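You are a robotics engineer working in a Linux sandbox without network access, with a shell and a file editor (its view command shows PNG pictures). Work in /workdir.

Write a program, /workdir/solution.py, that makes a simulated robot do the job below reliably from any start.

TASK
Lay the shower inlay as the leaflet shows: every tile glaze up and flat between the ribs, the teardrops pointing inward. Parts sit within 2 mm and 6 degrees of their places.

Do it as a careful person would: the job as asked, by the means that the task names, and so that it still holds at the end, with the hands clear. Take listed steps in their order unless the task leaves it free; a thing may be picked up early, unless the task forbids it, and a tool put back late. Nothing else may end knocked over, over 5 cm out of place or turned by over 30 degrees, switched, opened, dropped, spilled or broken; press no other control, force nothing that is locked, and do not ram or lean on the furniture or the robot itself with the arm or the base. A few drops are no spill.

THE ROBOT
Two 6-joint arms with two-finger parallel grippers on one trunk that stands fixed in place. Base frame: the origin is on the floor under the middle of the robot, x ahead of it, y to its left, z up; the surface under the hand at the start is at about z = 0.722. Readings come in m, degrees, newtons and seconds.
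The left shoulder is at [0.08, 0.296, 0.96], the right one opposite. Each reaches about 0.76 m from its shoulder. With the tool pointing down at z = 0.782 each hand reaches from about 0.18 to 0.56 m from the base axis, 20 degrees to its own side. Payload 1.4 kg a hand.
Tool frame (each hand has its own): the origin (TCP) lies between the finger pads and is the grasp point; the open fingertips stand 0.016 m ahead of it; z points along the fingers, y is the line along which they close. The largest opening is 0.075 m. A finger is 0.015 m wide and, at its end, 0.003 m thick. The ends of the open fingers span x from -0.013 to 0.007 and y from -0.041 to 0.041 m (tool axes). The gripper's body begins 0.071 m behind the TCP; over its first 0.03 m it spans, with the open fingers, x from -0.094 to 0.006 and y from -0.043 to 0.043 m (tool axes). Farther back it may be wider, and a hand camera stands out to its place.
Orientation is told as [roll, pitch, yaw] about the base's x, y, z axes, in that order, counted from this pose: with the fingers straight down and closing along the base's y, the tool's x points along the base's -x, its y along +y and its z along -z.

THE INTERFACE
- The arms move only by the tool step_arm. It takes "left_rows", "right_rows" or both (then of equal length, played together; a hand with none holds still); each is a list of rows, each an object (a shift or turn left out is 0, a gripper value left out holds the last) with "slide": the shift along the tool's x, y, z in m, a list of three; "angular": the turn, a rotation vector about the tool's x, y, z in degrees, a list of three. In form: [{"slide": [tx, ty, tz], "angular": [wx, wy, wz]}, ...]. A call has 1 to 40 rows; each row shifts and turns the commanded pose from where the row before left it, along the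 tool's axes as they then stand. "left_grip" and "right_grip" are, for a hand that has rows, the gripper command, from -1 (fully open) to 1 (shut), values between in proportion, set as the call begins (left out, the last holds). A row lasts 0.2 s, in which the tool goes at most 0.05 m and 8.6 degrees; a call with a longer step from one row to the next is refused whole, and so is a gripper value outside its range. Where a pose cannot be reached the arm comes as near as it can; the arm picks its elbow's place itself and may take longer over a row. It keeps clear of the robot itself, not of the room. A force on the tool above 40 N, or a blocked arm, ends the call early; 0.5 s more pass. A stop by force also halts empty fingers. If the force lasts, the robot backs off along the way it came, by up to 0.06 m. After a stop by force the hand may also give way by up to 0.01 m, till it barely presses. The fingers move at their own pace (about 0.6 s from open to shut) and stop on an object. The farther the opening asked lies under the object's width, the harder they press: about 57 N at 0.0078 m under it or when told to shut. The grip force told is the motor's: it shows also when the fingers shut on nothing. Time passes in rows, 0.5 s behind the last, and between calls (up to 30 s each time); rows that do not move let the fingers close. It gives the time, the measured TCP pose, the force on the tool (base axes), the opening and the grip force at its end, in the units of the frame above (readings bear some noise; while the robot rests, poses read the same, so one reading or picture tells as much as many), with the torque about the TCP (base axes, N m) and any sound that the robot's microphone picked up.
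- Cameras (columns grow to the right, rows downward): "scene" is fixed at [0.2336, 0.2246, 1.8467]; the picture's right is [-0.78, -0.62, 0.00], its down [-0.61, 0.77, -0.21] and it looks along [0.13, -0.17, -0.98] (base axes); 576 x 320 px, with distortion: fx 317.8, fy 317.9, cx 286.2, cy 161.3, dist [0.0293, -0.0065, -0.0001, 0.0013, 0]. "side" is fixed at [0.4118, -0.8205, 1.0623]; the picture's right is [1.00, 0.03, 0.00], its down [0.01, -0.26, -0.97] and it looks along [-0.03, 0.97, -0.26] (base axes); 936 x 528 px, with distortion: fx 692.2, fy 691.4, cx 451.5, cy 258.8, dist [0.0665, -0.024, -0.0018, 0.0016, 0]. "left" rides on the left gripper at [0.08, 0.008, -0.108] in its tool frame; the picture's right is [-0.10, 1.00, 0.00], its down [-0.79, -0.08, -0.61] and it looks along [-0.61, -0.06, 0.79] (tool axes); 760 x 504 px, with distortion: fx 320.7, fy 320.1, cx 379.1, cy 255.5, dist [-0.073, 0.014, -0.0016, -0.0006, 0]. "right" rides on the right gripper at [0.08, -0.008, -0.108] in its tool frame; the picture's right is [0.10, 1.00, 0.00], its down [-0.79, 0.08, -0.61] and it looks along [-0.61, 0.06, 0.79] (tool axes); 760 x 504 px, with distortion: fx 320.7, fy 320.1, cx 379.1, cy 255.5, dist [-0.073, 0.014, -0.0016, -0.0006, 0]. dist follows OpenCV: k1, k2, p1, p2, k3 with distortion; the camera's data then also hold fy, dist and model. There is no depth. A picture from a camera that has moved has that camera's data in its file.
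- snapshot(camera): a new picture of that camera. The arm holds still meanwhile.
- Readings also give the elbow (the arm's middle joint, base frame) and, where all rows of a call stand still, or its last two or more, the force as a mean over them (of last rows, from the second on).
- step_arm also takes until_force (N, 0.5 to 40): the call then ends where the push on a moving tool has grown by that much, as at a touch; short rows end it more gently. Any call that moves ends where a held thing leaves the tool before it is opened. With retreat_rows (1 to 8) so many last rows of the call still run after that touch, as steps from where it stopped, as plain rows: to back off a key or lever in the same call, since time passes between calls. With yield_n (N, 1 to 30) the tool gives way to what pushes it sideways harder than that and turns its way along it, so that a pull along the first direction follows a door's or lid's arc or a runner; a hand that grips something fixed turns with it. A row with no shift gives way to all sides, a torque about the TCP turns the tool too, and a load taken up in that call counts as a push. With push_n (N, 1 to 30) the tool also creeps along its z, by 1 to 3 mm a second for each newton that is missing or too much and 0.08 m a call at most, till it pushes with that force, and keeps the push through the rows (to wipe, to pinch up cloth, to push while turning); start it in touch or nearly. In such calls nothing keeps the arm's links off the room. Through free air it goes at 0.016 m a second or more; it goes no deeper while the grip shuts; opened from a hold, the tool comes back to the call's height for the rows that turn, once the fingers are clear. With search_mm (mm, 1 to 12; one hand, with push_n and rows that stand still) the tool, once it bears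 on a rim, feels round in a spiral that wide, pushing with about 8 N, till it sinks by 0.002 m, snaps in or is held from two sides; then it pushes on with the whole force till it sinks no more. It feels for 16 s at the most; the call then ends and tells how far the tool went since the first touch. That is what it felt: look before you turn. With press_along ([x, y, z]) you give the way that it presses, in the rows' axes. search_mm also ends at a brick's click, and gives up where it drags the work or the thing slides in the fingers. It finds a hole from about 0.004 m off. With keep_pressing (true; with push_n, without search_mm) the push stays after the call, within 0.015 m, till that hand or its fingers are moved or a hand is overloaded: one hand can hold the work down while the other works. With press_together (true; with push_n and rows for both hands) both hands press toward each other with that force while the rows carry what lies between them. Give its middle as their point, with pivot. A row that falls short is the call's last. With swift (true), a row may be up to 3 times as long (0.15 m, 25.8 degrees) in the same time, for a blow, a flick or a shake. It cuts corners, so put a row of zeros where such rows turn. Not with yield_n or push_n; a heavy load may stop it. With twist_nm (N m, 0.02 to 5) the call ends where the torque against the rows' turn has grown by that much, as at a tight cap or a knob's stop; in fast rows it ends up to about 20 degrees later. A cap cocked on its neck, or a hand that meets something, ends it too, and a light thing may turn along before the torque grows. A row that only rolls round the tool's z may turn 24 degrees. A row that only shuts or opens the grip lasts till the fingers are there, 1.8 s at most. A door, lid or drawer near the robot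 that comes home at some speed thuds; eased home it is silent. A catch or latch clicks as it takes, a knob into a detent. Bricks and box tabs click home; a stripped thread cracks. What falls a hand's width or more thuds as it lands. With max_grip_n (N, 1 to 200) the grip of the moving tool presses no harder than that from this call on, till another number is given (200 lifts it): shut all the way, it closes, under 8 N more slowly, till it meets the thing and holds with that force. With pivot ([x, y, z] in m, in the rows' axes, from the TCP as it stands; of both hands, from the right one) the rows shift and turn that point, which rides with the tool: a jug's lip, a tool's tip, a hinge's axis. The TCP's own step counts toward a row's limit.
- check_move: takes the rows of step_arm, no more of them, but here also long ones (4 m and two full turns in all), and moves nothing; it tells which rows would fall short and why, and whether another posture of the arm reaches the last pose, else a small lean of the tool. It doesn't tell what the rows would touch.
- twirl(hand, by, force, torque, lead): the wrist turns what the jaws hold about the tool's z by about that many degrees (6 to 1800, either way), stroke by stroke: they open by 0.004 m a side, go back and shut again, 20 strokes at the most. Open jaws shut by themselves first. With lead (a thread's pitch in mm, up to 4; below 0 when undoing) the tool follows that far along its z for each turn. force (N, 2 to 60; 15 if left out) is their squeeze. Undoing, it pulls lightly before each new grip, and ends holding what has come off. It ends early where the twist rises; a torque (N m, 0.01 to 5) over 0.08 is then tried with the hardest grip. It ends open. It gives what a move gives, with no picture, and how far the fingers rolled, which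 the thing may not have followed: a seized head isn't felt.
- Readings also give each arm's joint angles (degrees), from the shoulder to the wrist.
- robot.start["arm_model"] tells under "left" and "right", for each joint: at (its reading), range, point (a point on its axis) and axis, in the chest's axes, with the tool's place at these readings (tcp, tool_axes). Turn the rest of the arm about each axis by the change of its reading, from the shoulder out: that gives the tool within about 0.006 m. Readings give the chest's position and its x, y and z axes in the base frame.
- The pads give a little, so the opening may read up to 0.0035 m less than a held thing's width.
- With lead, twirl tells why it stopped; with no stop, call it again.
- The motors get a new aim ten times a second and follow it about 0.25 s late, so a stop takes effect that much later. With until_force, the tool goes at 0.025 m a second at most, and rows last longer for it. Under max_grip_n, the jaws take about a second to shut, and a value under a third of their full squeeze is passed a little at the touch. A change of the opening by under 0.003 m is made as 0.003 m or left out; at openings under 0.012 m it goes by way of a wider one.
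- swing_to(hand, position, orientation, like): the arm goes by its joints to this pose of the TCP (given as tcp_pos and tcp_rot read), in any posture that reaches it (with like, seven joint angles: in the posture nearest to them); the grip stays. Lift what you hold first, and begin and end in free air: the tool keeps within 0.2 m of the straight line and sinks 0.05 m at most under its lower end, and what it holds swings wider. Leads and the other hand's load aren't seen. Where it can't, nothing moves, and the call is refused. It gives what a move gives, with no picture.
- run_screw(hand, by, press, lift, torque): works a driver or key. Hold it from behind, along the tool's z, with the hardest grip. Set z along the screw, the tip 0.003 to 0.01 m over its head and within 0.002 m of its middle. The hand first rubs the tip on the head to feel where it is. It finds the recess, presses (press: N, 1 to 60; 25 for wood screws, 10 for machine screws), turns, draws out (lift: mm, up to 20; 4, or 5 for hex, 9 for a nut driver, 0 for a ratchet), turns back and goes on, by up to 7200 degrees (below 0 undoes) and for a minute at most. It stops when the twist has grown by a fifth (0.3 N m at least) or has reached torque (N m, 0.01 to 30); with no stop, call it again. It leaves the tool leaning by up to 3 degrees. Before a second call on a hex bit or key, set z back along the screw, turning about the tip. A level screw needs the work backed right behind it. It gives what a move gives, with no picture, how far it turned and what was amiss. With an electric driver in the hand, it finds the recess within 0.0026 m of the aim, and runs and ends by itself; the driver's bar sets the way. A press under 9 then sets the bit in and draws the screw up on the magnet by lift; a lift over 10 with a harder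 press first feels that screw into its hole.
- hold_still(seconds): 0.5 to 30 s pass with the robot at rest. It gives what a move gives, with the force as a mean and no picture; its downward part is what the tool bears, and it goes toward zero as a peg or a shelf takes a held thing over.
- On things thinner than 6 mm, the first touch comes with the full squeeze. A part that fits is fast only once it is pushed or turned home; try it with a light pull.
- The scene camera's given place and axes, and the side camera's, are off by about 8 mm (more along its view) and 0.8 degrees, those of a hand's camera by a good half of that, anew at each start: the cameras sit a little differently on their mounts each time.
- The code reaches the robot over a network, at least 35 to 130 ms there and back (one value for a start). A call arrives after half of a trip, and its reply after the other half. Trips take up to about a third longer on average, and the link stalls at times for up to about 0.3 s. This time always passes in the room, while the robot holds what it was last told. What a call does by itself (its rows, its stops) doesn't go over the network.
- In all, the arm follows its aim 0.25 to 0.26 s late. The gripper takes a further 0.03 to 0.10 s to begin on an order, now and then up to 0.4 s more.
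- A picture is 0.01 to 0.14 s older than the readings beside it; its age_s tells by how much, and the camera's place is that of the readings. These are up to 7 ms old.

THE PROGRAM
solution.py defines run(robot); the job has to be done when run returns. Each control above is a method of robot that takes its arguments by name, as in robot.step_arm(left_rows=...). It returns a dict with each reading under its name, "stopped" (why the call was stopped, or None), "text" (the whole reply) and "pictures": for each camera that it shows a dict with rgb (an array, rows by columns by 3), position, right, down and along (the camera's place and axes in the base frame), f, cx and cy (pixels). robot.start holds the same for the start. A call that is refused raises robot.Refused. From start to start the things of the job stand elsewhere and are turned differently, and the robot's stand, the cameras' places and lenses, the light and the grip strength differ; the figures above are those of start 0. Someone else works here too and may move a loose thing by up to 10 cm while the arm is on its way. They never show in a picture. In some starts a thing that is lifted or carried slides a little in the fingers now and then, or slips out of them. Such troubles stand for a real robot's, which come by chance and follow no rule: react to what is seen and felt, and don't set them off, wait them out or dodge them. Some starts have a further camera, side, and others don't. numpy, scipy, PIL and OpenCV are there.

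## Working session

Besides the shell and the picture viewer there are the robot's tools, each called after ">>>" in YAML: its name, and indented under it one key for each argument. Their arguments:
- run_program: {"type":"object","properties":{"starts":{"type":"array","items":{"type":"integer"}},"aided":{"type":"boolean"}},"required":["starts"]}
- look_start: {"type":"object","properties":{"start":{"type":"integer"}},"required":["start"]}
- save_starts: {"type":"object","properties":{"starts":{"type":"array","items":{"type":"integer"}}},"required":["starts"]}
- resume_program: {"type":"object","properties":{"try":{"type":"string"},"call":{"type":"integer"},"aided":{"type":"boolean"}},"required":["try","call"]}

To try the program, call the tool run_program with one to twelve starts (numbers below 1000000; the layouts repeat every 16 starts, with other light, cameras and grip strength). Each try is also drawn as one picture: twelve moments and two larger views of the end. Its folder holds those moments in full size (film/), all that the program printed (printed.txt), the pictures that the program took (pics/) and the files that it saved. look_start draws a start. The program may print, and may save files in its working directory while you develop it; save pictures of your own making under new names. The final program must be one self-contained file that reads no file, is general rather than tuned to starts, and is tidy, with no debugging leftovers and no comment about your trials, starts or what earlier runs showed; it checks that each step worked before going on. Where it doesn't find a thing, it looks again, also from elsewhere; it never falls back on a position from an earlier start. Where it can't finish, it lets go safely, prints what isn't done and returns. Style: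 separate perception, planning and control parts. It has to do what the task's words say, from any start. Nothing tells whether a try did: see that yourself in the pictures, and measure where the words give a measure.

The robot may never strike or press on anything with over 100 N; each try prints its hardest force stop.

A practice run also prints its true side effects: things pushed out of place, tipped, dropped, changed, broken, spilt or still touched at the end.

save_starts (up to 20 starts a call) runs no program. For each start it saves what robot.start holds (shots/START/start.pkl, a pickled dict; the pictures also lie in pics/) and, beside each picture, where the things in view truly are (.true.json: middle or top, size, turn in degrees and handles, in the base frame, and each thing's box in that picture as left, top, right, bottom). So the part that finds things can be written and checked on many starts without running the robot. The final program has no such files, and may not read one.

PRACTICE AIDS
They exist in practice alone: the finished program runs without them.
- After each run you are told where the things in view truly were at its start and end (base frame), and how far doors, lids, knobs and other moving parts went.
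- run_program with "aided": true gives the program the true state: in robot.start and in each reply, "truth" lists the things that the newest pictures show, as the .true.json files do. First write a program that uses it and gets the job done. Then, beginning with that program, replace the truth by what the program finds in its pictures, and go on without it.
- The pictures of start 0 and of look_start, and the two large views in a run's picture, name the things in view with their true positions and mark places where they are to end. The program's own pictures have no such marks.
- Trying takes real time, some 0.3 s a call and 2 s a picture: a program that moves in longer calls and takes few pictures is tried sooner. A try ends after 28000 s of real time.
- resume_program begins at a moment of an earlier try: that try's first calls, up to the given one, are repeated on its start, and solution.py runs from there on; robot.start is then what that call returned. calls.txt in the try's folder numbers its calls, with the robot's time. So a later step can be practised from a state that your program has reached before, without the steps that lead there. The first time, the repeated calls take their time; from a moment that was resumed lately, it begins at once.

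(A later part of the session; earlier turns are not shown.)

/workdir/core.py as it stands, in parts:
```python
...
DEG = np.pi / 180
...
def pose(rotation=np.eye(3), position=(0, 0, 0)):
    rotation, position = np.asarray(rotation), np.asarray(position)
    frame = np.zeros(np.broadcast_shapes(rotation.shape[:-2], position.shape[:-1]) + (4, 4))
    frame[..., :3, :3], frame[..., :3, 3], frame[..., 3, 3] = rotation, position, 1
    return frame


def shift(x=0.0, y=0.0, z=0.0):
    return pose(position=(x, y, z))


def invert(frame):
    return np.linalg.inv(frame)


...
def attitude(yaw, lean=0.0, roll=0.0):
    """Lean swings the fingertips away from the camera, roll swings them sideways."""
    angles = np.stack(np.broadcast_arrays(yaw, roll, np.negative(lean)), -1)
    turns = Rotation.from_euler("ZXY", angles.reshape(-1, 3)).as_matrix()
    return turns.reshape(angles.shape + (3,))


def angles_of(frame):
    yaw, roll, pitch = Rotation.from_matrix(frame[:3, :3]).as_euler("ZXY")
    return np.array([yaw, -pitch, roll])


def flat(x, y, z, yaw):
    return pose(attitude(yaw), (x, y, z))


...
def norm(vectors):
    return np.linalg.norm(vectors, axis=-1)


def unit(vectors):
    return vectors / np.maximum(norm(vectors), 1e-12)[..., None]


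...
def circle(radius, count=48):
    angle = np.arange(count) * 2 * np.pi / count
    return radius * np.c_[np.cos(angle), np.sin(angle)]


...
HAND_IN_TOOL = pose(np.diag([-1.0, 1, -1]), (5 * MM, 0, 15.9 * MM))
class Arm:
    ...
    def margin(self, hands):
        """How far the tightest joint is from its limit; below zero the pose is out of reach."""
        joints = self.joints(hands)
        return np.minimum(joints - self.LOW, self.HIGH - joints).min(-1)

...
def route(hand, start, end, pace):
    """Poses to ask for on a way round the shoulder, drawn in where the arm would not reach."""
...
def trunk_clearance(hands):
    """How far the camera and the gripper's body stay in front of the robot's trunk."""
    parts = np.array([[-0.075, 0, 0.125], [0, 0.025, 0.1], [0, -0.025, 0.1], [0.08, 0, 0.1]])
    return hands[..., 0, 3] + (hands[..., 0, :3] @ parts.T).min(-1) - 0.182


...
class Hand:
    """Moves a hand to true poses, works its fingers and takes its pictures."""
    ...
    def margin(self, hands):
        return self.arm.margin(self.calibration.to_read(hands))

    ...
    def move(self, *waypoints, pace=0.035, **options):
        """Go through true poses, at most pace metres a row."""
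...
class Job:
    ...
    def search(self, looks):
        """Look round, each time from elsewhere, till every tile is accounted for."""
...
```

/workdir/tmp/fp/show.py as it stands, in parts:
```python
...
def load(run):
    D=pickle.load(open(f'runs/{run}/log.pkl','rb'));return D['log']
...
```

```bash
cd /workdir; cat src/50_kinematics.py src/60_paths.py; cat dev_common.py dev_e.py build.py
```

```text
# ======================================================================================
# Planning: the arm's kinematics and its errors
# ======================================================================================

HAND_IN_TOOL = pose(np.diag([-1.0, 1, -1]), (5 * MM, 0, 15.9 * MM))


class Arm:
    """Closed-form kinematics of one arm, for the hand's poses as the robot reads them."""

    LOW = np.array([-140, -80, 12, -86, -80, -116]) * DEG
    HIGH = np.array([140, 112, 157, 86, 80, 116]) * DEG
    BEND = 13.76 * DEG

    def __init__(self, start, side):
        model = start["arm_model"][side]
        points, axes = np.array(model["point"]), np.array(model["tool_axes"])
        self.base = points[0] * [1, 1, 0] + start["chest position"]
        self.offset = norm((points[1] - points[0])[:2])
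        wrist = points[6] + axes[2] * ((points[5] - points[6]) @ axes[2])
        self.links = norm(np.diff([points[1], points[3], points[4], wrist], axis=0))
        self.wrist = apply(invert(HAND_IN_TOOL), axes @ (wrist - model["tcp"]))

    def _plane(self, hands):
        """The arm's heading, and in its plane the hand's turn, its pitch and the forearm's end."""
        turn, last = hands[..., :3, :3], self.links[2]
        wrist = hands[..., :3, 3] + turn @ self.wrist - self.base
        heading = np.arctan2(wrist[..., 1], wrist[..., 0])
        turn = attitude(-heading) @ turn
        pitch = np.arctan2(-turn[..., 0, 2], -turn[..., 2, 2]) % (2 * np.pi)
        out = norm(wrist[..., :2]) - self.offset - last * np.sin(pitch)
        return heading, turn, pitch, out, wrist[..., 2] - last * np.cos(pitch)

    def stretch(self, hands):
        """By how far a pose lies beyond the straight arm."""
        return np.hypot(*self._plane(hands)[3:]) - self.links[:2].sum()

    def joints(self, hands):
        """Heading, shoulder, elbow, and the wrist's pitch, sway and roll."""
        upper, fore, _ = self.links
        heading, turn, pitch, out, up = self._plane(hands)
        cosine = (out ** 2 + up ** 2 - upper ** 2 - fore ** 2) / (2 * upper * fore)
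        elbow = np.arccos(np.clip(cosine, -1, 1))
        shoulder = np.arctan2(out, up) - np.arctan2(fore * np.sin(elbow), upper + fore * np.cos(elbow))
        level = np.cos(pitch)[..., None] * turn[..., 0, :] - np.sin(pitch)[..., None] * turn[..., 2, :]
        return np.stack([heading, shoulder, elbow, pitch - shoulder - elbow - self.BEND,
                         np.arcsin(np.clip(-turn[..., 1, 2], -1, 1)),
                         np.arctan2(level[..., 1], -level[..., 0])], -1)

    def hands(self, joints):
        heading, shoulder, elbow, pitch, sway, roll = np.moveaxis(joints, -1, 0)
        angles = np.stack([shoulder, shoulder + elbow, shoulder + elbow + pitch + self.BEND], -1)
        out, up = self.offset + np.sin(angles) @ self.links, np.cos(angles) @ self.links
        wrist = self.base + np.stack([out * np.cos(heading), out * np.sin(heading), up], -1)
        turn = attitude(heading, np.pi - angles[..., 2]) @ attitude(0.0, 0.0, sway) @ attitude(roll)
        return pose(turn, wrist - turn @ self.wrist)

    def nearest(self, hands, margin=0.0, bend=0.0):
        """The poses that come of keeping every joint this far from its limits, and the elbow bent."""
        joints = self.joints(hands)
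        low, high = self.LOW + margin, self.HIGH - margin
        low = np.where(np.arange(6) == 2, np.maximum(low, bend), low)
        joints += (np.clip(joints, low, high) - joints)[..., 2:3] * [0, -0.5, 1, -0.5, 0, 0]
        return self.hands(np.clip(joints, low, high))

    def margin(self, hands):
        """How far the tightest joint is from its limit; below zero the pose is out of reach."""
        joints = self.joints(hands)
        return np.minimum(joints - self.LOW, self.HIGH - joints).min(-1)

    def error_basis(self, hands):
        """How each error of the arm twists the hand, and each error's usual size.

        The errors are the base's and the hand's misplacement and, for each joint, an offset,
        a sag under gravity, a wave over its turn and its play. The last twelve are short-lived.
        """
        joints = self.joints(hands)
        heading, shoulder, elbow, pitch = np.moveaxis(joints[..., :4], -1, 0)
        tip, turn = hands[..., :3, 3], hands[..., :3, :3]
        facing = attitude(heading)
        out, side, up = np.moveaxis(facing, -1, 0)

        def along(angle):
            return out * np.sin(angle)[..., None] + up * np.cos(angle)[..., None]

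        def hinge(axis, point):
            return np.concatenate([axis, np.cross(axis, tip - point)], -1)

        def slide(axis):
            return np.concatenate([0 * axis, axis], -1)

        last = shoulder + elbow + pitch + self.BEND
        points = [self.base + 0 * tip, self.base + self.offset * out]
        for length, angle in zip(self.links, (shoulder, shoulder + elbow, last)):
            points.append(points[-1] + length * along(angle))
        points.append(points[-1])
        axes = [up, side, side, side, along(last + np.pi / 2), turn[..., 2]]
        hinges = [hinge(axis, point) for axis, point in zip(axes, points)]
        masses = [(1.3, (points[1] + points[2]) / 2), (1.0, (points[2] + points[3]) / 2),
                  (0.85, (points[3] + points[4]) / 2), (0.7, tip + turn @ [0.035, 0, 0.105])]
        world = [axis + 0 * tip for axis in np.eye(3)]
        columns = [(hinge(axis, self.base), size) for axis, size in zip(world, (0.008, 0.008, 0.03))]
        columns += [(slide(axis), size) for axis, size in zip(world, (0.02, 0.02, 0.004))]
        for axis in np.moveaxis(turn, -1, 0):
            columns += [(hinge(axis, tip), 0.006), (slide(axis), 0.0015)]
        for k, (twist, size) in enumerate(zip(hinges, (0.02, 0.02, 0.02, 0.045, 0.035, 0.035))):
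            columns += [(twist, size)] + [(twist * wave(joints[..., k, None]), 0.008)
                                          for wave in (np.sin, np.cos)]
            if 0 < k < 5:
                load = sum(9.8 * mass * np.cross(centre - points[k], axes[k])[..., 2]
                           for mass, centre in masses[k - 1:])
                columns.append((twist * load[..., None], 0.003 if k < 3 else 0.01))
        columns += zip(hinges, np.array([0.1, 0.04, 0.05, 0.08, 0.08, 0.12]) * DEG)
        columns += [(hinge(axis, tip), 0.1 * DEG) for axis in world]
        columns += [(slide(axis), 0.45 * MM) for axis in world]
        return np.stack([twist for twist, _ in columns], -1), np.array([size for _, size in columns])


class Calibration:
    """A Kalman filter that learns where the hand truly is for a pose that the robot reads."""

    def __init__(self, arm, reading):
        self.arm, self.reading = arm, reading
        self.sizes = arm.error_basis(reading)[1]
        self.errors = np.zeros(len(self.sizes))
        self.covariance = np.diag(self.sizes ** 2)

    def moved(self, reading):
        travel = np.abs(self.arm.joints(reading) - self.arm.joints(self.reading))
        distance = norm(twist_between(self.reading, reading) * [0.15, 0.15, 0.15, 1, 1, 1])
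        kept = np.ones(len(self.errors))
        kept[-12:-6] = np.exp(-travel / (0.6 * DEG) - distance / 0.05)
        kept[-6:] = 0.97 * np.exp(-distance / 0.08)
        self.errors *= kept
        self.covariance = self.covariance * np.outer(kept, kept) + np.diag((1 - kept ** 2) * self.sizes ** 2)
        self.reading = reading

    def _twists(self, readings):
        return self.arm.error_basis(readings)[0] @ self.errors

    def true(self, reading):
        return displace(reading, self._twists(reading))

    def uncertainty(self):
        basis = self.arm.error_basis(self.reading)[0]
        return basis @ self.covariance @ basis.T

    def to_read(self, hands):
        """The poses to ask for so that the hand truly comes to these."""
        readings = hands
        for _ in range(2):
            twists = self._twists(readings)
            back = Rotation.from_rotvec(-twists[..., :3].reshape(-1, 3)).as_matrix()
            readings = pose(back.reshape(hands.shape[:-2] + (3, 3)) @ hands[..., :3, :3],
                            hands[..., :3, 3] - twists[..., 3:])
        return readings

    def learn(self, view):
        """Take in a view's fitted pose, whose fit began from this filter's forecast."""
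        basis = self.arm.error_basis(self.reading)[0]
        forecast = basis @ self.covariance @ basis.T
        gain = self.covariance @ basis.T @ np.linalg.inv(forecast)
        self.errors += gain @ (twist_between(self.reading, view.hand) - basis @ self.errors)
        self.covariance -= gain @ (forecast - view.covariance) @ gain.T
        self.covariance = (self.covariance + self.covariance.T) / 2


# ======================================================================================
# Planning: ways and viewpoints
# ======================================================================================

def polar(hand, where):
    """A pose as heading, distance and height of the fingertips, and yaw, lean and roll."""
    out = where[:2, 3] - hand.arm.base[:2]
    heading = np.arctan2(out[1], out[0])
    yaw, lean, roll = angles_of(where)
    return np.array([heading, norm(out), where[2, 3], wrap(yaw - heading), lean, roll])


def from_polar(hand, values):
    heading, distance, height, yaw, lean, roll = np.moveaxis(np.asarray(values), -1, 0)
    x, y = hand.arm.base[:2]
    position = np.stack([x + distance * np.cos(heading), y + distance * np.sin(heading), height], -1)
    return pose(attitude(heading + yaw, lean, roll), position)


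def route(hand, start, end, pace):
    """Poses to ask for on a way round the shoulder, drawn in where the arm would not reach."""
    first, last = polar(hand, start), polar(hand, end)
    part = np.linspace(0, 1, 41)[:, None]
    path = from_polar(hand, first + part * (last - first))
    room = trunk_clearance(path)
    path[:, 0, 3] += np.maximum(np.minimum(np.interp(part[:, 0], (0, 1), room[[0, -1]]), 0.02) - room, 0)
    margins = np.clip(hand.margin(path[[0, -1]]), 0, 6 * DEG)
    path = hand.calibration.to_read(path)
    bulge = 25 * DEG * np.sin(np.pi * part) * min(norm((end - start)[:2, 3]) / 0.2, 1)
    bend = np.minimum(np.interp(part, (0, 1), hand.arm.joints(path[[0, -1]])[:, 2]) + bulge, 45 * DEG)
    path = hand.arm.nearest(path, np.interp(part, (0, 1), margins), bend)
    steps = np.array([twist_between(*pair) for pair in zip(path, path[1:])])
    swing = np.abs(np.diff(hand.arm.joints(path)[:, :4], axis=0)).max(1)
    rows = np.max([norm(steps[:, 3:]) / pace, norm(steps[:, :3]) / (7.5 * DEG), swing / (5 * DEG)], axis=0)
    length = np.r_[0, np.cumsum(rows)]
    count = int(1.5 * length[-1]) + 2
    time = np.arange(1, count + 1) / count
    index = np.interp(time * time * (3 - 2 * time) * length[-1], length, np.arange(41))
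    whole = np.minimum(index.astype(int), 39)
    return [displace(path[k], steps[k] * (i - k)) for i, k in zip(index, whole)]


def viewpoint(hand, point, distance, yaw, lean=0.0):
    """A pose within reach, near this yaw and lean, that shows the point clear of the fingers."""
    options = np.array(list(itertools.product(
        np.arange(-180, 180, 15), np.arange(-20, 41, 10), np.arange(-30, 31, 10)))) * DEG
    turns = attitude(yaw + options[:, 0], *options[:, 1:].T)
    gaze = np.array([np.sin(15 * DEG), 0, -np.cos(15 * DEG)])
    hands = pose(turns, point - turns @ (hand.mount[:3, 3] + distance * gaze))
    slant = np.arccos(-(turns @ gaze)[:, 2])
    cost = slant + 0.25 * np.abs(options[:, 0]) + 0.8 * np.abs(options[:, 1] - lean)
    cost += 30 * np.maximum(8 * DEG - hand.margin(hands), 0)
    cost += 100 * np.maximum(TABLE + 0.05 - hands[:, 2, 3], 0)
    cost += 100 * np.maximum(0.01 - trunk_clearance(hands), 0)
    return hands[cost.argmin()]


def trunk_clearance(hands):
    """How far the camera and the gripper's body stay in front of the robot's trunk."""
    parts = np.array([[-0.075, 0, 0.125], [0, 0.025, 0.1], [0, -0.025, 0.1], [0.08, 0, 0.1]])
    return hands[..., 0, 3] + (hands[..., 0, :3] @ parts.T).min(-1) - 0.182


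def hand_points(opening):
    """Points on the outside of the fingers, and on the lower corners of the body and camera."""
    finger = np.array([[-1.3, 2.7, 0], [0, 0, 0], [6.5, 3, 2.5], [13, 0, 5], [13, 3.5, 5],
                       [-1.3, 4.4, 10], [8, 4.4, 10], [17.5, 4.4, 10], [17.5, 0, 10],
                       [-1.3, 6, 20], [12, 6, 20], [26.5, 6, 20], [-1.3, 7.6, 29],
                       [34.5, 7.6, 29], [49.5, 14, 46], [-1.5, 23, 66]]) * MM + [0, opening / 2, 0]
    body = np.array([[-1, 43, 85], [50, 43, 85], [99, 43, 85], [99, 0, 85],
                     [-92, 25, 108], [-92, 0, 108]]) * MM
    half = np.r_[finger, body]
    return np.r_[half, half * [1, -1, 1]]


def clearance(hands, points, obstacles):
    """The least distance, roughly, from these points of each hand to the table or an obstacle."""
    points = points @ hands[..., :3, :3].swapaxes(-1, -2) + hands[..., None, :3, 3]
    least = points[..., 2] - TABLE + MM
    low = least < 0.06
    near, gaps = points[low], least[low]
    first, last = near[:, :2].min(0, initial=9) - 0.01, near[:, :2].max(0, initial=-9) + 0.01
    for outline, top in obstacles:
        if (outline.max(0) > first).all() and (outline.min(0) < last).all():
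            gaps = np.minimum(gaps, np.maximum(-depth_inside(outline, near[:, :2]), near[:, 2] - top))
    least[low] = gaps
    return least.min(-1)


def overhang(hands, free_till):
    """How far the gripper would jut over the leaflet, which leans back behind the tiles."""
    parts = np.array([[0.099, 0.043, 0.085], [0.099, -0.043, 0.085], [0, 0.043, 0.085],
                      [0, -0.043, 0.085], [-0.092, 0, 0.108]])
    ahead = (hands[..., 0, :3] - 0.55 * hands[..., 2, :3]) @ parts.T
    return ahead.max(-1) - np.maximum(free_till - hands[..., 0, 3], 0.03)


import pickle,time,traceback
LOG=[]
np.set_printoptions(suppress=True,linewidth=200,precision=2)
U=np.r_[[57.3]*3,[1e3]*3]
OUT=[]
def P(*a):
    if not OUT: OUT.append(open('log.txt','w'))
    print(*a,file=OUT[0],flush=True)
def ang(T): return angles_of(T)/DEG
def rec(t): return (t.kind,t.pose,t.score,t.fallen)
_look=World.look
def look(self,hand,search=False):
    w0=hand.where();loose0=[rec(t) for t in self.loose];g0=hand.grip;t0=hand.reply['t'];dropped=set(self.dropped)
    v=_look(self,hand,search)
    n=len(LOG)
    LOG.append(dict(side=hand.side,rgb=cv2.imencode('.jpg',v.rgb,[cv2.IMWRITE_JPEG_QUALITY,97,cv2.IMWRITE_JPEG_SAMPLING_FACTOR,cv2.IMWRITE_JPEG_SAMPLING_FACTOR_444])[1],hand=v.hand,start=w0,cov=v.covariance,mount=v.mount,opening=v.opening,tray=self.tray.pose,f=v.focal[0],fy=v.focal[1],cx=v.centre[0],cy=v.centre[1],dist=v.distortion,
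       loose=[rec(t) for t in self.loose],loose0=loose0,filled=[s.filled for s in self.slots],grip0=g0,load=hand.load and rec(hand.load),extra=[],dropped=dropped,reading=hand.calibration.reading))
    s=f'  #{n} {hand.side[0]} sure{int(v.sure)}{int(v.on_tray)} s{v.surprise:.0f}{" WAITED" if hand.reply["t"]!=t0 else ""} d{twist_between(w0,v.hand)*U} z{(v.hand[2,3]-TABLE)/MM:.1f} e{hand.arm.joints(hand.calibration.reading)[2]/DEG:.0f}'
    if hand.load:
        g=invert(v.hand)@hand.load.pose;s+=f' load {hand.load.score:.2f}/{hand.load.seen} g{g[:3,3]/MM}{ang(g)} w{hand.opening()/MM:.1f}'
    if search: s+=f' loose {len(self.loose)} missing {self.missing() or ""}'
    P(s);return v
World.look=look
_play=Hand._play
def play(self,aims,**o):
    ok=_play(self,aims,**o)
    if not ok: P('  !! play',self.side,self.reply['stopped'],self.reply['text'][:300].replace('\n',' | '))
    return ok
Hand._play=play
_adj=Hand.adjust
def adj(self,tw,*a,**k):
    ok=_adj(self,tw,*a,**k);P('    adjust',tw*U,'lag',twist_between(self.aim,self.reading())[3:]/MM,'F',np.array(self._read('force')));return ok
Hand.adjust=adj
def save(robot): pickle.dump(dict(log=LOG,truth=robot.start.get('truth')),open('log.pkl','wb'))
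_choose=Planner.choose
def choose(self,slots):
    t0=time.process_time();p=_choose(self,slots);dt=time.process_time()-t0
    if not np.isfinite(p.cost): P('NO PLAN',[str(s) for s in slots],[(t.kind,t.pose[:2,3]) for t in self.world.loose if t.kind in [s.kind for s in slots]],f'{dt:.1f}s')
    elif isinstance(p,Drag): P('PLAN drag',p.tile.kind+'!'*p.tile.fallen,p.hand.side,f'{p.cost:.2f}',p.tile.pose[:3,3]/MM,ang(p.tile.pose),'spot',apply(invert(p.tile.pose),p.contact[:3,3])/MM,'att',ang(p.contact),'way',p.way/MM,p.slot,f'{dt:.1f}s t',p.hand.reply['t'])
    else: P('PLAN take',p.tile.kind+'!'*p.tile.fallen,p.hand.side,f'{p.cost:.2f}',p.tile.pose[:3,3]/MM,ang(p.tile.pose),'grasp',ang(p.grasp),(p.grasp[:3,3]/MM).round(1),round(p.opening/MM,1),p.slot or p.goal[:2,3]/MM,f'{dt:.1f}s t',p.hand.reply['t'])
    return p
Planner.choose=choose
def _init(self,*a):
    Exception.__init__(self,*a);P('TROUBLE',*a)
Trouble.__init__=_init
_steer=Worker.steer
def steer(self,hand,stage,*a):
    ok=_steer(self,hand,stage,*a);e=invert(stage.pose@stage.point)@hand.load.pose@stage.point
    P('  steer',ok,'z',round(((stage.pose@stage.point)[2,3]-FLOOR)/MM,1),'err',e[:3,3]/MM,ang(e));return ok
Worker.steer=steer
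_take=Worker.take
def take(self,plan):
    _take(self,plan);h=plan.hand;P('  took',round(h.opening()/MM,1),h._read('finger_force'),'grip',h.grip[:3,3]/MM,ang(h.grip))
Worker.take=take
_sp=score_poses
def score_poses(*a):
    r=_sp(*a);P('    seat',r[0],r[1][0]);return r
_check=Job.check
def check(self,hand,slot):
    n=len(LOG);_check(self,hand,slot);P('CHECK',slot,self.world.slots.index(slot),'filled' if slot.filled else 'NOT FILLED',n,len(LOG)-n)
Job.check=check
_search=Job.search
def search(self,looks):
    _search(self,looks)
    if looks>20: report(self.world)
Job.search=search
def report(W):
    for t in W.loose: P('LOOSE',t.kind,*(t.pose[:2,3]).round(4),round(ang(t.pose)[0],1),round(t.range,2))
    P('TRAY',*W.tray.pose[:2,3].round(4),round(ang(W.tray.pose)[0],2),'missing',W.missing(),'looks',len(LOG))
def run(robot):
    try: run2(robot)
    except Exception: P(traceback.format_exc())
    P('END cpu',round(time.process_time()),'looks',len(LOG))
    save(robot)
def run2(robot):
    J=Job(robot);W=J.world;K=J.worker
    try: J.work()
    finally: P('EMPTY',[str(s) for s in W.empty()])
import glob,sys
parts=sorted(glob.glob('/workdir/src/[0-9]*.py'))
code=''.join(open(p).read() for p in parts).rstrip()+'\n'
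open('/workdir/core.py','w').write(code)
for extra in sys.argv[1:]:
    if extra!='final': code+='\n\n'+open(extra).read()
if len(sys.argv)>1: open('/workdir/solution.py','w').write(code)
if len(sys.argv)>1:
    import runpy
    print('run' in runpy.run_path('/workdir/solution.py'),len(code.split('\n')),'lines')
```

```bash
cd /workdir; ls; ls runs 2>/dev/null | tail -8; d=$(ls -d */017_start9 2>/dev/null | head -1); echo $d; ls $d | head; grep -n "play" $d/log.txt | cut -c1-330 | head -12; grep -rhn "would meet" --include=*.txt . | cut -c1-600 | head -5; grep -h "^TRAY" */0*/log.txt | awk '{print $2,$3,$4}' | sort -u | head -30
```

```text
a1.py
a2.py
a3.py
a4.py
a5.py
a6.py
a7.py
a8.py
base.py
build.py
core.py
dev_a.py
dev_b.py
dev_c.py
dev_common.py
dev_d.py
dev_e.py
dev_survey.py
ed.py
ends.py
fitlib.py
geo.py
kin.py
pics
runs
shots
show.py
solution.py
src
src_012
start0
t1.py
t10.py
t11.py
t2.py
t3.py
t3b.py
t4.py
t5.py
t6.py
t7.py
t8.py
t9.py
tmp
u1.py
u10.py
u2.py
u3.py
u4.py
u5.py
u6.py
u7.py
u8.py
u9.py
v1.py
v2.py
v3.py
v4.py
w1.py
w2.py
w3.py
w4.py
w5.py
w6.py
w7.py
w8.py
w9.py
x1.py
y1.py
y2.py
y3.py
y4.py
y5.py
z1.py
z2.py
z3.py
z4.py
z5.py
016_start6
016_start8
017_start0
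017_start1
017_start11
017_start3
017_start6
017_start9
runs/017_start9
calls.txt
film
film.png
log.pkl
log.txt
pics
printed.txt
solution.py
46:  !! play right stopped in row 5 (right hand): the held thing left the tool; the commanded pose is now the measured one t: 209.4 | left_tcp_pos: [0.3418, 0.4234, 0.9179] | left_tcp_rot: [-1.7, 3.2, 17.7] | left_force: [-0.1, -0.7, 0.0] | left_torque: [-0.01, -0.02, 0.01] | left_gripper_width: 0.0 | left_finger_force: 26.6 | l
208:  !! play left stopped in row 5 (left hand): the force on the tool changed by as much as was asked; the commanded pose now lies on the row's line, as far along as the tool got t: 378.9 | left_tcp_pos: [0.5123, 0.1742, 0.7436] | left_tcp_rot: [-2.6, -5.8, -89.1] | left_force: [1.6, -1.0, 1.8] | left_torque: [0.04, 0.01, 0.01]
329:  !! play left stopped in row 6 (left hand): the held thing left the tool; the commanded pose is now the measured one t: 554.8 | left_tcp_pos: [0.327, 0.2237, 0.7889] | left_tcp_rot: [-0.1, 13.8, 18.9] | left_force: [-0.3, 0.0, 0.3] | left_torque: [-0.03, -0.01, 0.0] | left_gripper_width: 0.0286 | left_finger_force: 0.1 | le
331:  !! play left stopped in row 12 (left hand): the force on the tool changed by as much as was asked; the commanded pose now lies on the row's line, as far along as the tool got t: 557.7 | left_tcp_pos: [0.3271, 0.2234, 0.7517] | left_tcp_rot: [-0.1, 14.0, 18.9] | left_force: [2.4, 1.4, 2.1] | left_torque: [-0.05, -0.03, -0.0
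486:  !! play left None t: 797.8 | left_tcp_pos: [0.2181, 0.2287, 0.7699] | left_tcp_rot: [-3.6, 16.7, -82.9] | left_force: [0.2, 0.1, 0.1] | left_torque: [0.0, 0.01, -0.02] | left_gripper_width: 0.0673 | left_finger_force: 0.1 | left_joint angles: [41.6, 23.7, 0.0, 138.2, 33.1, 98.2, -39.7] | left_elbow: [0.154, 0.216, 1.2019] 
488:  !! play left None t: 798.9 | left_tcp_pos: [0.2178, 0.2286, 0.7687] | left_tcp_rot: [-3.6, 16.7, -82.9] | left_force: [-0.5, 0.3, 0.3] | left_torque: [0.02, -0.01, 0.02] | left_gripper_width: 0.0673 | left_finger_force: 0.0 | left_joint angles: [41.6, 23.9, 0.0, 138.3, 32.9, 98.2, -39.7] | left_elbow: [0.1549, 0.2159, 1.20
491:  !! play left None t: 799.8 | left_tcp_pos: [0.2178, 0.2286, 0.7687] | left_tcp_rot: [-3.6, 16.7, -82.9] | left_force: [-0.3, -1.0, 1.6] | left_torque: [0.03, -0.02, -0.01] | left_gripper_width: 0.0673 | left_finger_force: 0.0 | left_joint angles: [41.6, 23.9, 0.0, 138.3, 32.9, 98.2, -39.7] | left_elbow: [0.1549, 0.2159, 1.
494:  !! play left None t: 800.7 | left_tcp_pos: [0.2178, 0.2286, 0.7687] | left_tcp_rot: [-3.6, 16.7, -82.9] | left_force: [0.5, 0.0, 0.4] | left_torque: [-0.02, 0.0, -0.01] | left_gripper_width: 0.0673 | left_finger_force: 0.1 | left_joint angles: [41.6, 23.9, 0.0, 138.3, 32.9, 98.2, -39.7] | left_elbow: [0.1549, 0.2159, 1.200
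497:  !! play left None t: 801.6 | left_tcp_pos: [0.2178, 0.2286, 0.7687] | left_tcp_rot: [-3.6, 16.7, -82.9] | left_force: [-0.6, 0.1, 0.0] | left_torque: [0.02, 0.03, 0.0] | left_gripper_width: 0.0673 | left_finger_force: 0.1 | left_joint angles: [41.6, 23.9, 0.0, 138.3, 32.9, 98.2, -39.7] | left_elbow: [0.1549, 0.2159, 1.2009
500:  !! play left None t: 802.6 | left_tcp_pos: [0.2177, 0.2287, 0.7686] | left_tcp_rot: [-3.6, 16.7, -82.9] | left_force: [-0.2, -0.2, 0.2] | left_torque: [0.01, 0.02, 0.01] | left_gripper_width: 0.0673 | left_finger_force: 0.1 | left_joint angles: [41.6, 23.9, 0.0, 138.3, 32.9, 98.2, -39.7] | left_elbow: [0.1549, 0.2159, 1.20
508:  !! play left None t: 823.4 | left_tcp_pos: [0.2183, 0.2265, 0.7653] | left_tcp_rot: [-3.4, 2.4, -74.9] | left_force: [-0.8, -0.4, 0.4] | left_torque: [-0.02, 0.0, 0.0] | left_gripper_width: 0.0666 | left_finger_force: 0.0 | left_joint angles: [33.6, 14.6, 0.0, 146.5, 22.9, 89.0, -41.3] | left_elbow: [0.132, 0.252, 1.2151] 
511:  !! play left None t: 824.3 | left_tcp_pos: [0.2183, 0.2265, 0.7653] | left_tcp_rot: [-3.4, 2.4, -74.9] | left_force: [0.1, -0.3, 0.7] | left_torque: [0.04, 0.0, 0.0] | left_gripper_width: 0.0666 | left_finger_force: 0.0 | left_joint angles: [33.6, 14.6, 0.0, 146.5, 22.9, 89.0, -41.3] | left_elbow: [0.132, 0.252, 1.2151] | 
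108:0.3 0 0.73 [(np.float64(0.25), 21, "left hand would fall short: row 2 (row 2: the arm would meet the robot's body; short by 0.005 m and 0.0 degrees; no clear posture reaches the last pose from her"), (np.float64(0.27), 25, 'every row is in reach')]
109:0.3 0 0.76 [(np.float64(0.19), 8, "left hand would fall short: row 2 (row 2: the arm would meet the robot's body; short by 0.01 m and 0.0 degrees; no clear posture reaches the last pose from here"), (np.float64(0.21), 13, 'every row is in reach')]
110:0.3 0 0.8 [(np.float64(0.21), 16, "left hand would fall short: row 2 (row 2: the arm would meet the robot's body; short by 0.013 m and 0.0 degrees; no clear posture reaches the last pose from her"), (np.float64(0.23), 21, 'every row is in reach')]
111:0.3 -45 0.73 [(np.float64(0.21), 8, "left hand would fall short: row 2 (row 2: the arm would meet the robot's body; short by 0.018 m and 0.0 degrees; no clear posture reaches the last pose from her"), (np.float64(0.23), 13, 'every row is in reach')]
112:0.3 -45 0.76 [(np.float64(0.17), 1, "left hand would fall short: row 2 (row 2: the arm would meet the robot's body; short by 0.021 m and 0.0 degrees; no clear posture reaches the last pose from her"), (np.float64(0.19), 6, 'every row is in reach')]
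0.3412 0.0514 -0.69
0.3416 -0.0084 -0.97
0.3971 0.0441 -0.24
0.3985 0.143 0.89
0.399 0.1008 -2.82
0.4532 -0.0227 -1.45
0.4882 0.0033 0.37
0.4923 -0.067 -1.32
0.5002 0.0536 -2.18
0.5004 0.0535 -2.24
0.5011 0.1562 -1.34
0.5018 0.1556 -1.3
0.5059 0.0699 -1.82
0.5062 0.0696 -1.83
```

```bash
cd /workdir; cat a3.py; cat a8.py; cat show.py; cat ed.py
```

```text
from show import *
import re,time,core
def checks(run):
    t=open(f'runs/{run}/log.txt').read()
    for m in re.finditer(r'CHECK .* tray (\d+) (filled|NOT FILLED) (\d+) (\d+)',t): yield int(m[1]),m[2],range(int(m[3]),int(m[3])+int(m[4]))
def world(e,skip=None):
    W=World();W.tray=Body(TRAY_MODEL,e['tray'])
    for i,(s,f) in enumerate(zip(W.slots,e['filled'])): s.filled=f and i!=skip
    W.loose=[Tile(r[0],r[1],fallen=len(r)>3 and r[3]) for r in e['loose']]
    return W
def located(e,W):
    v=mkview(e)
    marks=[Body(TRAY_MODEL,e['tray'])]+[t for t in W.laid() if share_in_view(v,t)>0]
    v.bodies=marks+[t.twin(spread=W.LOOSE) for t in W.loose if share_in_view(v,t)>.2]
    fit(v,v.bodies,reaches=(3,2),hold_camera=True);v.on_tray=agree(marks);v.sure=agree(v.bodies);return v
if __name__=='__main__':
  for run in sys.argv[1].split(','):
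    run='017_start'+run if len(run)<3 else run;L=load(run)
    for si,res,ns in checks(run):
        if str(si) not in sys.argv[2].split(',') and not (sys.argv[2]=='d' and si>=14) and not (sys.argv[2]=='o' and si<14): continue
        W=world(L[ns[0]],si);s=W.slots[si];t0=time.time();S=Seating(s.kind,W.place_of(s),W.bodies());txt=''
        for n in ns:
            S.weigh(located(L[n],W));txt+=f' {S.lead():+.2f}/{S.misfits[-1]-S.misfits[:-1].min():.2f}'
        print(run[9:],si,s.kind[:3],res[:3],ns[0],txt,np.array(S.scores),int(S.is_there()),S.wrong_turn() or '',f'{time.time()-t0:.1f}s' if si<2 else '')
from a3 import *
run,kind,ns=sys.argv[1:4];run='017_start'+run if len(run)<3 else run;L=load(run)
ns=[int(x) for x in ns.split(',')] if ':' not in ns else range(*map(int,ns.split(':')))
ims=[]
for n in ns:
    e=L[n]
    if e['load']: continue
    W=world(e)
    if kind=='green': W.loose=[t for t in W.loose if t.kind!='green' or len(sys.argv)<5]
    v=located(e,W)
    for k in (SHAPES if kind=='all' else [kind]):
        if not v.sure: continue
        core.DEBUG.clear();t0=time.time();t=find_stray(v,k);dt=time.time()-t0
        best=sorted(core.DEBUG,key=lambda d:-d[0].score-d[1])[:2]
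        rel=lambda t:(invert(e['tray'])@t.pose)
        if t or kind!='all' or (best and best[0][0].score>.6 and best[0][1]>.1): print(n,k,'FOUND' if t else '-----',f'{dt:.1f}s',*[f'| {"F" if b.fallen else ""}{rel(b)[:3,3].round(4)/MM} {(angles_of(rel(b))/DEG).round(0)} sc{b.score:.2f} g{g:.2f} {gk} sh{sh:.1f}' for b,g,gk,sh in best[:1+(kind!='all')]],flush=True)
from core import *
import pickle,sys
np.set_printoptions(suppress=True,linewidth=200,precision=2)
U=np.r_[[57.3]*3,[1e3]*3]
def load(run):
    D=pickle.load(open(f'runs/{run}/log.pkl','rb'));return D['log']
def mkview(e):
    e=dict(e);e['rgb']=cv2.imdecode(e['rgb'],1);return View(e,e['hand'],e['cov'],e['mount'],e['opening'])
def outline(im,v,kind,T,col,k=1,o0=(0,0)):
    t=Tile(kind,T);o=tile_outline(t.shape);n=20
    o=np.concatenate([np.linspace(a,b,n) for a,b in zip(o,np.roll(o,-1,0))])
    p=v.pixels_of(apply(T,np.c_[o,np.full(len(o),t.height)]))
    cv2.polylines(im,[np.round(((p-o0+.5)*k-.5)*16).astype(np.int32)],True,col,1,cv2.LINE_AA,4)
def panel(e,n,crop=None,k=1,draw=True):
    v=mkview(e);x0,y0,w,h=crop or (0,0,760,504)
    im=cv2.resize(v.rgb[y0:y0+h,x0:x0+w],None,fx=k,fy=k,interpolation=cv2.INTER_CUBIC if k>1 else cv2.INTER_AREA)
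    if draw:
        for kind,T,sc,*_ in e['loose']:
            if share_in_view(v,Tile(kind,T))>.1: outline(im,v,kind,T,(255,0,255) if sc>.6 else (0,255,255),k,(x0,y0))
        for kind,T,sc,*_ in e['extra']+([e['load']] if e['load'] else []): outline(im,v,kind,T,(255,0,0),k,(x0,y0))
    cv2.putText(im,str(n),(4,18),0,.6,(255,255,0),2);return im
if __name__=='__main__':
    L=load(sys.argv[1]);ns=[int(x) for x in sys.argv[2].split(',')];mode=sys.argv[3] if len(sys.argv)>3 else 'f'
    crop,k,c={'f':(None,.66,3),'c':((230,0,300,340),1.25,4),'z':((280,130,200,200),2,4),'F':(None,1,2)}[mode[0]]
    ims=[panel(L[n],n,crop,k,'n' not in mode) for n in ns];c=min(c,len(ims))
    while len(ims)%c: ims.append(ims[0]*0)
    cv2.imwrite('tmp/v.png',np.vstack([np.hstack(ims[i:i+c]) for i in range(0,len(ims),c)])[...,::-1])
def sub(path,a,b):
    path='/workdir/src/'+path
    s=open(path).read(); assert s.count(a)==1,(path,a,s.count(a)); open(path,'w').write(s.replace(a,b))
def cut(path,a,b,new):
    """replace from a (inclusive) up to b (exclusive)"""
    path='/workdir/src/'+path
    s=open(path).read(); assert s.count(a)==1,(path,a,s.count(a)); i=s.index(a); j=len(s) if b is None else s.index(b,i+1)
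    open(path,'w').write(s[:i]+new+s[j:])
```

```bash
cd /workdir; cat > dev_f.py <<'EOF'
import pickle
def run(robot):
    H=Hand(robot,'left');R=Hand(robot,'right');rng=np.random.default_rng(1);out=[]
    R.move(flat(0.33,-0.44,0.90,-0.3))
    H.move(flat(0.36,0.25,0.84,0))
    while len(out)<1500:
        x,y,z=rng.uniform(.17,.33),rng.uniform(-.12,.52),rng.uniform(.724,.79)
        h=np.arctan2(y-H.arm.base[1],x-H.arm.base[0])
        T=pose(attitude(h+rng.uniform(-116,116)*DEG,rng.uniform(-20,40)*DEG,rng.uniform(-10,10)*DEG),(x,y,z))
        if H.arm.margin(T)<4*DEG or not -.05<trunk_clearance(T)<.05: continue
        mid=shift(.07,0,.04)@T
        if H.arm.margin(mid)<2*DEG: continue
        way=route(H,H.aim,mid,.15)
        chain=np.array([H.aim,way[len(way)//2],mid,T])@invert(HAND_IN_TOOL)
        rows=[{"slide":s[:3,3].tolist(),"angular":Rotation.from_matrix(s[:3,:3]).as_rotvec(degrees=True).tolist()} for s in invert(chain[:-1])@chain[1:]]
        try: txt=robot.check_move(left_rows=rows)['text']
        except robot.Refused as e: txt='REF '+str(e)
        out.append((T,txt))
    pickle.dump((out,robot.start['arm_model'],robot.start['chest position']),open('body.pkl','wb'))
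    print(out[0][1])
EOF
python build.py dev_f.py
```

```text
True 2353 lines
```

>>> run_program:
  starts: [9]
  aided: true

```text
start 9: the program ran to its end; ended at 147 s after 1502 calls; force stops 0; side effects: none; picture: runs/018_start9/film.png
truly, at the start (base frame, m): teardrop tile middle [0.227, -0.229, 0.727], turned -180.0 degrees; white octagon tile middle [0.529, -0.036, 0.727], turned -62.0 degrees; white octagon tile middle [0.339, 0.34, 0.727], turned -82.0 degrees; teardrop tile middle [0.215, 0.222, 0.727], turned 98.0 degrees; white octagon tile middle [0.243, -0.141, 0.727], turned -98.0 degrees; red octagon tile middle [0.457, -0.144, 0.727], turned -102.0 degrees; red octagon tile middle [0.242, 0.324, 0.727], turned -107.0 degrees; white octagon tile middle [0.348, -0.146, 0.727], turned -98.0 degrees; teardrop tile middle [0.448, 0.242, 0.727], turned -175.0 degrees; white octagon tile middle [0.325, 0.226, 0.727], turned -160.0 degrees; white octagon tile middle [0.442, 0.34, 0.727], turned -103.0 degrees; teardrop tile middle [0.474, -0.243, 0.727], turned -92.0 degrees; black dot tile middle [0.362, -0.274, 0.727], turned -50.0 degrees; yellow dot tile middle [0.381, 0.41, 0.727], turned -96.0 degrees; black dot tile middle [0.234, -0.337, 0.727], turned -77.0 degrees; black dot tile middle [0.418, 0.445, 0.727], turned -89.0 degrees
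truly, at the end (base frame, m): teardrop tile middle [0.227, -0.229, 0.727], turned -180.0 degrees; white octagon tile middle [0.529, -0.036, 0.727], turned -62.0 degrees; white octagon tile middle [0.339, 0.34, 0.727], turned -82.0 degrees; teardrop tile middle [0.215, 0.222, 0.727], turned 98.0 degrees; white octagon tile middle [0.243, -0.141, 0.727], turned -98.0 degrees; red octagon tile middle [0.457, -0.144, 0.727], turned -102.0 degrees; red octagon tile middle [0.242, 0.324, 0.727], turned -107.0 degrees; white octagon tile middle [0.348, -0.146, 0.727], turned -98.0 degrees; teardrop tile middle [0.448, 0.242, 0.727], turned -175.0 degrees; white octagon tile middle [0.325, 0.226, 0.727], turned -160.0 degrees; white octagon tile middle [0.442, 0.34, 0.727], turned -103.0 degrees; teardrop tile middle [0.474, -0.243, 0.727], turned -92.0 degrees; black dot tile middle [0.362, -0.274, 0.727], turned -50.0 degrees; yellow dot tile middle [0.381, 0.41, 0.727], turned -96.0 degrees; black dot tile middle [0.234, -0.337, 0.727], turned -77.0 degrees; black dot tile middle [0.418, 0.445, 0.727], turned -89.0 degrees
every row is in reach
```

```bash
cd /workdir; cat > b1.py <<'EOF'
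from core import *
import pickle,re
out,model,chest=pickle.load(open('runs/018_start9/body.pkl','rb'))
print(Counter(re.sub(r'[\d.]+','#',t)[:150] for _,t in out).most_common(8))
T=np.array([o[0] for o in out]);bad=np.array(['would meet' in o[1] for o in out]);other=np.array([('short' in o[1] or 'REF' in o[1]) for o in out])&~bad
print(bad.mean(),other.mean())
tc=trunk_clearance(T)
for lo in np.arange(-.05,.05,.01):
    m=(tc>lo)&(tc<lo+.01)&~other;print(round(lo,2),m.sum(),bad[m].mean().round(2))
import matplotlib;matplotlib.use('Agg');import matplotlib.pyplot as p
f,a=p.subplots(2,3,figsize=(15,9));A=np.array([angles_of(t) for t in T])/DEG
for ax,(v,n) in zip(a.ravel(),[(T[:,1,3],'y'),(T[:,2,3],'z'),(A[:,0],'yaw'),(A[:,1],'lean'),(T[:,0,3],'x')]):
    ax.scatter(v[~bad],tc[~bad],c='g',s=6);ax.scatter(v[bad],tc[bad],c='r',s=6);ax.set_xlabel(n)
p.tight_layout();p.savefig('tmp/v.png',dpi=70)
EOF
python b1.py
```

```text
[('every row is in reach', 851), ("left hand would fall short: row # (row #: the arm would meet the robot's body; short by # m and # degrees; no clear posture reaches the last pose from", 645), ("left hand would fall short: row #, # (row #: the arm would meet the robot's body; short by # m and # degrees; no clear posture reaches the last pose f", 4)]
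0.43266666666666664 0.0
-0.05 124 0.72
-0.04 122 0.62
-0.03 136 0.66
-0.02 164 0.66
-0.01 176 0.6
0.0 164 0.49
0.01 177 0.28
0.02 147 0.14
0.03 167 0.14
0.04 123 0.04Traceback (most recent call last):
  File "/workdir/b1.py", line 10, in <module>
    import matplotlib;matplotlib.use('Agg');import matplotlib.pyplot as p
    ^^^^^^^^^^^^^^^^^
ModuleNotFoundError: No module named 'matplotlib'
```

```bash
cd /workdir; cat > plot.py <<'EOF'
import cv2,numpy as np
def scatter(panels,path='tmp/v.png',w=420,h=330,c=3):
    ims=[]
    for x,y,col,name in panels:
        im=np.full((h,w,3),255,np.uint8);x0,x1,y0,y1=x.min(),x.max(),y.min(),y.max()
        for a,b,k in zip(x,y,col): cv2.circle(im,(int(35+(a-x0)/(x1-x0)*(w-45)),int(h-22-(b-y0)/(y1-y0)*(h-42))),2,(0,0,220) if k else (0,170,0),-1)
        cv2.putText(im,name,(w//2-30,13),0,.45,(0,0,0),1)
        for f in (0,.25,.5,.75,1):
            cv2.putText(im,f'{x0+f*(x1-x0):.3g}',(int(15+f*(w-55)),h-5),0,.35,(0,0,0),1);cv2.putText(im,f'{y0+f*(y1-y0):.3g}',(0,int(h-22-f*(h-42))),0,.33,(0,0,0),1)
        ims.append(im)
    while len(ims)%c: ims.append(ims[0]*0)
    cv2.imwrite(path,np.vstack([np.hstack(ims[i:i+c]) for i in range(0,len(ims),c)]))
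EOF
sed -i '/import matplotlib/,$d' b1.py; cat >> b1.py <<'EOF'
from plot import *
A=np.array([angles_of(t) for t in T])/DEG
scatter([(v,tc,bad,n) for v,n in [(T[:,1,3],'y'),(T[:,2,3],'z'),(A[:,0],'yaw'),(A[:,1],'lean'),(T[:,0,3],'x')]]+[(T[:,1,3],T[:,0,3],bad,'x over y')])
EOF
python b1.py >/dev/null
```

```text
(no output)
```

View /workdir/tmp/v.png

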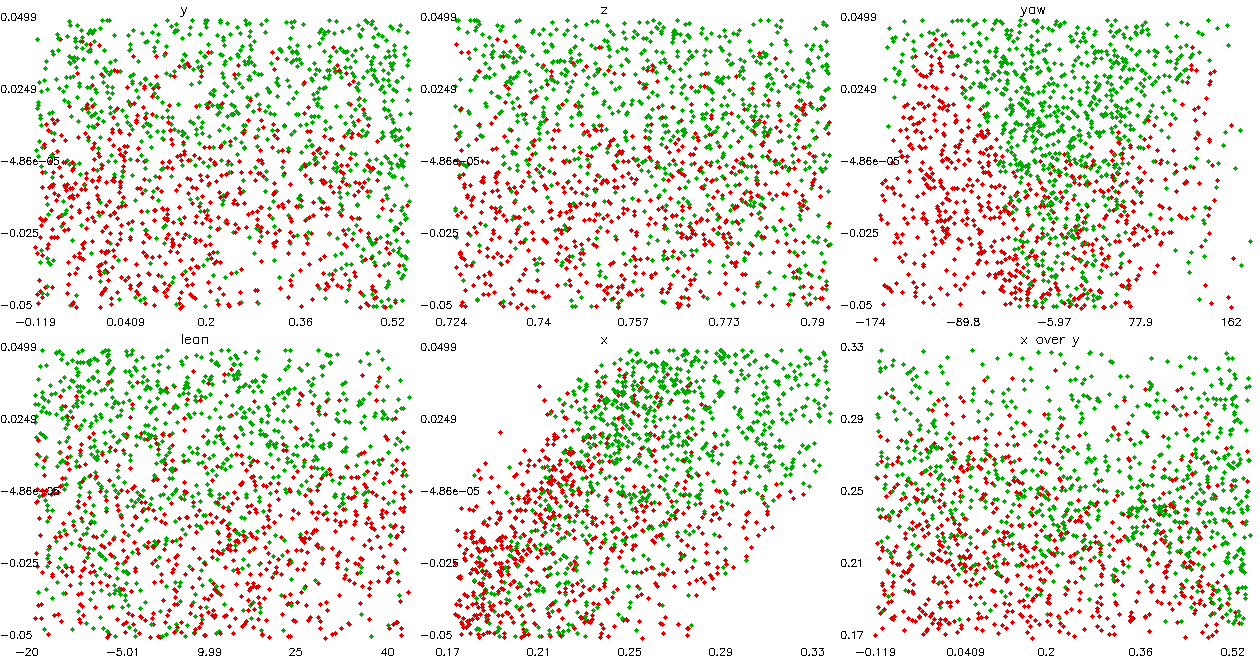

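```bash
cd /workdir; cat > b2.py <<'EOF'
from core import *
import pickle,re,sys
from scipy.optimize import least_squares
from plot import *
np.set_printoptions(suppress=True,linewidth=200,precision=3)
out,model,chest=pickle.load(open('runs/018_start9/body.pkl','rb'))
out=[o for o in out if 'row 2' not in o[1]]
T=np.array([o[0] for o in out]);bad=np.array(['would meet' in o[1] for o in out])
short=np.array([float(re.search(r'short by ([\d.]+)',o[1])[1]) for o in out if 'would meet' in o[1]])
B=T[bad].copy();B[:,:3,3]+=short[:,None]*unit(np.array([.07,0,.04]))
G=T[~bad]
A=np.array([angles_of(t) for t in B])/DEG
if __name__=='__main__':
  print(np.percentile(short,[0,10,50,90,100]))
  z=B[:,2,3]<.77
  scatter([(B[:,1,3],B[:,0,3],z,'x over y'),(A[:,0],B[:,0,3],z,'x over yaw'),(B[:,2,3],B[:,0,3],abs(A[:,0])<60,'x over z'),(A[:,1],B[:,0,3],abs(A[:,0])<60,'x over lean'),(B[:,1,3],B[:,2,3],abs(A[:,0])<60,'z over y'),(B[:,1,3],A[:,0],z,'yaw over y')])
EOF
python b2.py
```

```text
[0.004 0.009 0.029 0.062 0.082]
```

View /workdir/tmp/v.png

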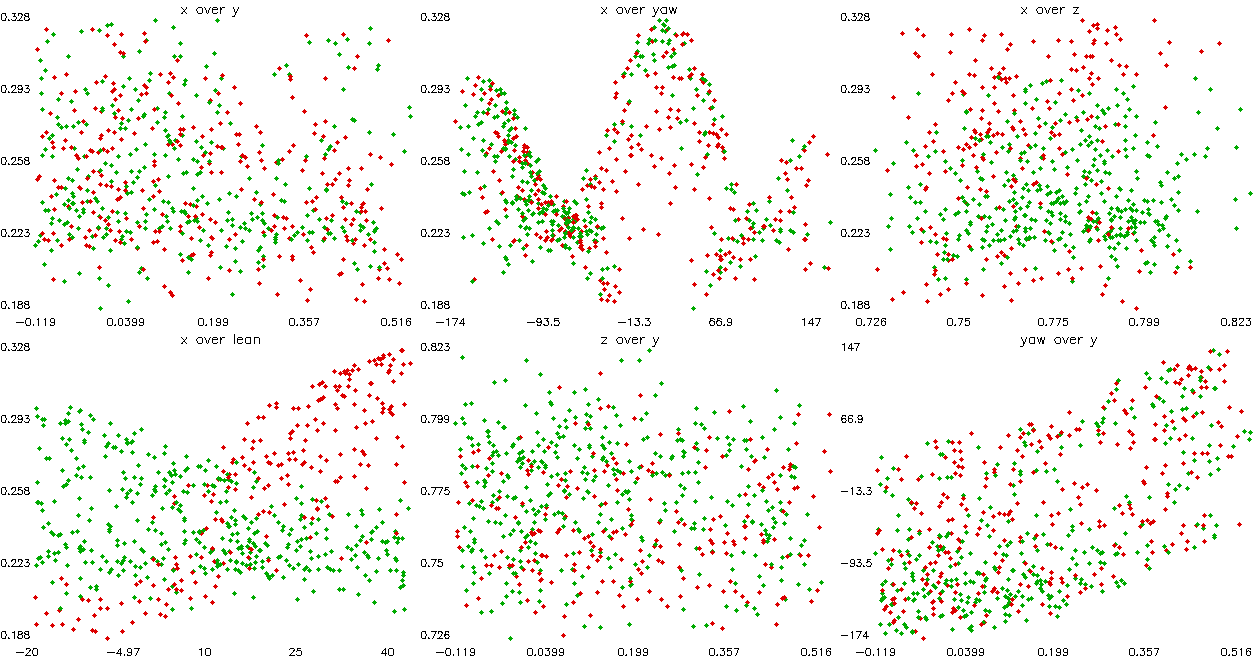

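```bash
cd /workdir; cat > b3.py <<'EOF'
from b2 import *
rng=np.random.default_rng(int(sys.argv[1]))
def clear(H,P,Bx):
    p=np.einsum('nij,kj->nki',H[:,:3,:3],P[:,:3])+H[:,None,:3,3];p[...,1]=abs(p[...,1])
    lo=np.c_[np.full(len(Bx),-1.),Bx[:,1],np.full(len(Bx),0.)];hi=Bx[:,[0,2,3]]
    d=np.maximum(lo-p[:,:,None],p[:,:,None]-hi)
    return ((norm(np.maximum(d,0))+np.minimum(d.max(-1),0))-P[:,3,None]).min((1,2))
def res(v,K):
    P=v[:4*K].reshape(K,4);Bx=v[4*K:].reshape(-1,4)
    return np.r_[clear(B,P,Bx),np.minimum(clear(G,P,Bx)+.002,0),np.maximum(clear(T[bad],P,Bx),0),(v-v0)*.01]
best=[]
for trial in range(14):
    P=np.array([[-.07,0,.12,.02],[0,0,.1,.04],[.07,0,.1,.04],[0,0,.03,.03],[0,0,.17,.04]])+rng.normal(0,.012,(5,4))
    Bx=np.array([[.16,-.1,.2,1.],[.16,.33,.45,.9],[.16,-.1,.45,.8]])+rng.normal(0,.02,(3,4))
    v0=np.r_[P.ravel(),Bx.ravel()]
    r=least_squares(res,v0,args=(5,),loss='soft_l1',f_scale=.003,max_nfev=60,x_scale=.01)
    best.append((r.cost,r.x));print(round(r.cost*1e3,2),end=' ',flush=True)
c,v=min(best,key=lambda b:b[0]);P=v[:20].reshape(5,4);Bx=v[20:].reshape(-1,4);print();print(P);print(Bx)
print(np.percentile(clear(B,P,Bx),[0,1,5,25,50,75,95,99,100]),np.percentile(clear(G,P,Bx),[0,1,5]))
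EOF
python b3.py 0 > tmp/o0 & python b3.py 1 > tmp/o1; wait; cat tmp/o0 tmp/o1
```

```text
2.71 3.93 1.18 3.6 8.49 3.67 3.52 2.51 8.16 2.64 2.38 2.68 2.74 3.48 
[[-0.079  0.009  0.137  0.022]
 [ 0.083  0.034  0.077  0.035]
 [ 0.089 -0.049  0.076  0.02 ]
 [ 0.027 -0.001  0.079  0.071]
 [-0.002 -0.012  0.165  0.033]]
[[ 0.104 -0.087  0.188  1.026]
 [ 0.085  0.398  0.427  0.874]
 [ 0.16  -0.115  0.428  0.854]]
[-0.011 -0.006 -0.004 -0.001  0.     0.001  0.003  0.004  0.006] [-0.013 -0.006 -0.001]
2.74 2.36 1.13 2.73 9.17 3.48 2.72 4.22 7.95 3.06 3.68 3.47 2.72 3.75 
[[-0.011 -0.085  0.074 -0.019]
 [ 0.028 -0.     0.078  0.07 ]
 [ 0.083  0.034  0.077  0.034]
 [ 0.089 -0.049  0.077  0.02 ]
 [-0.079  0.009  0.137  0.021]]
[[ 0.16  -0.086  0.23   0.854]
 [ 0.16   0.045  0.428  0.855]
 [-0.375 -0.105  0.471  0.755]]
[-0.011 -0.006 -0.003 -0.001  0.     0.001  0.003  0.004  0.005] [-0.012 -0.006 -0.001]
```

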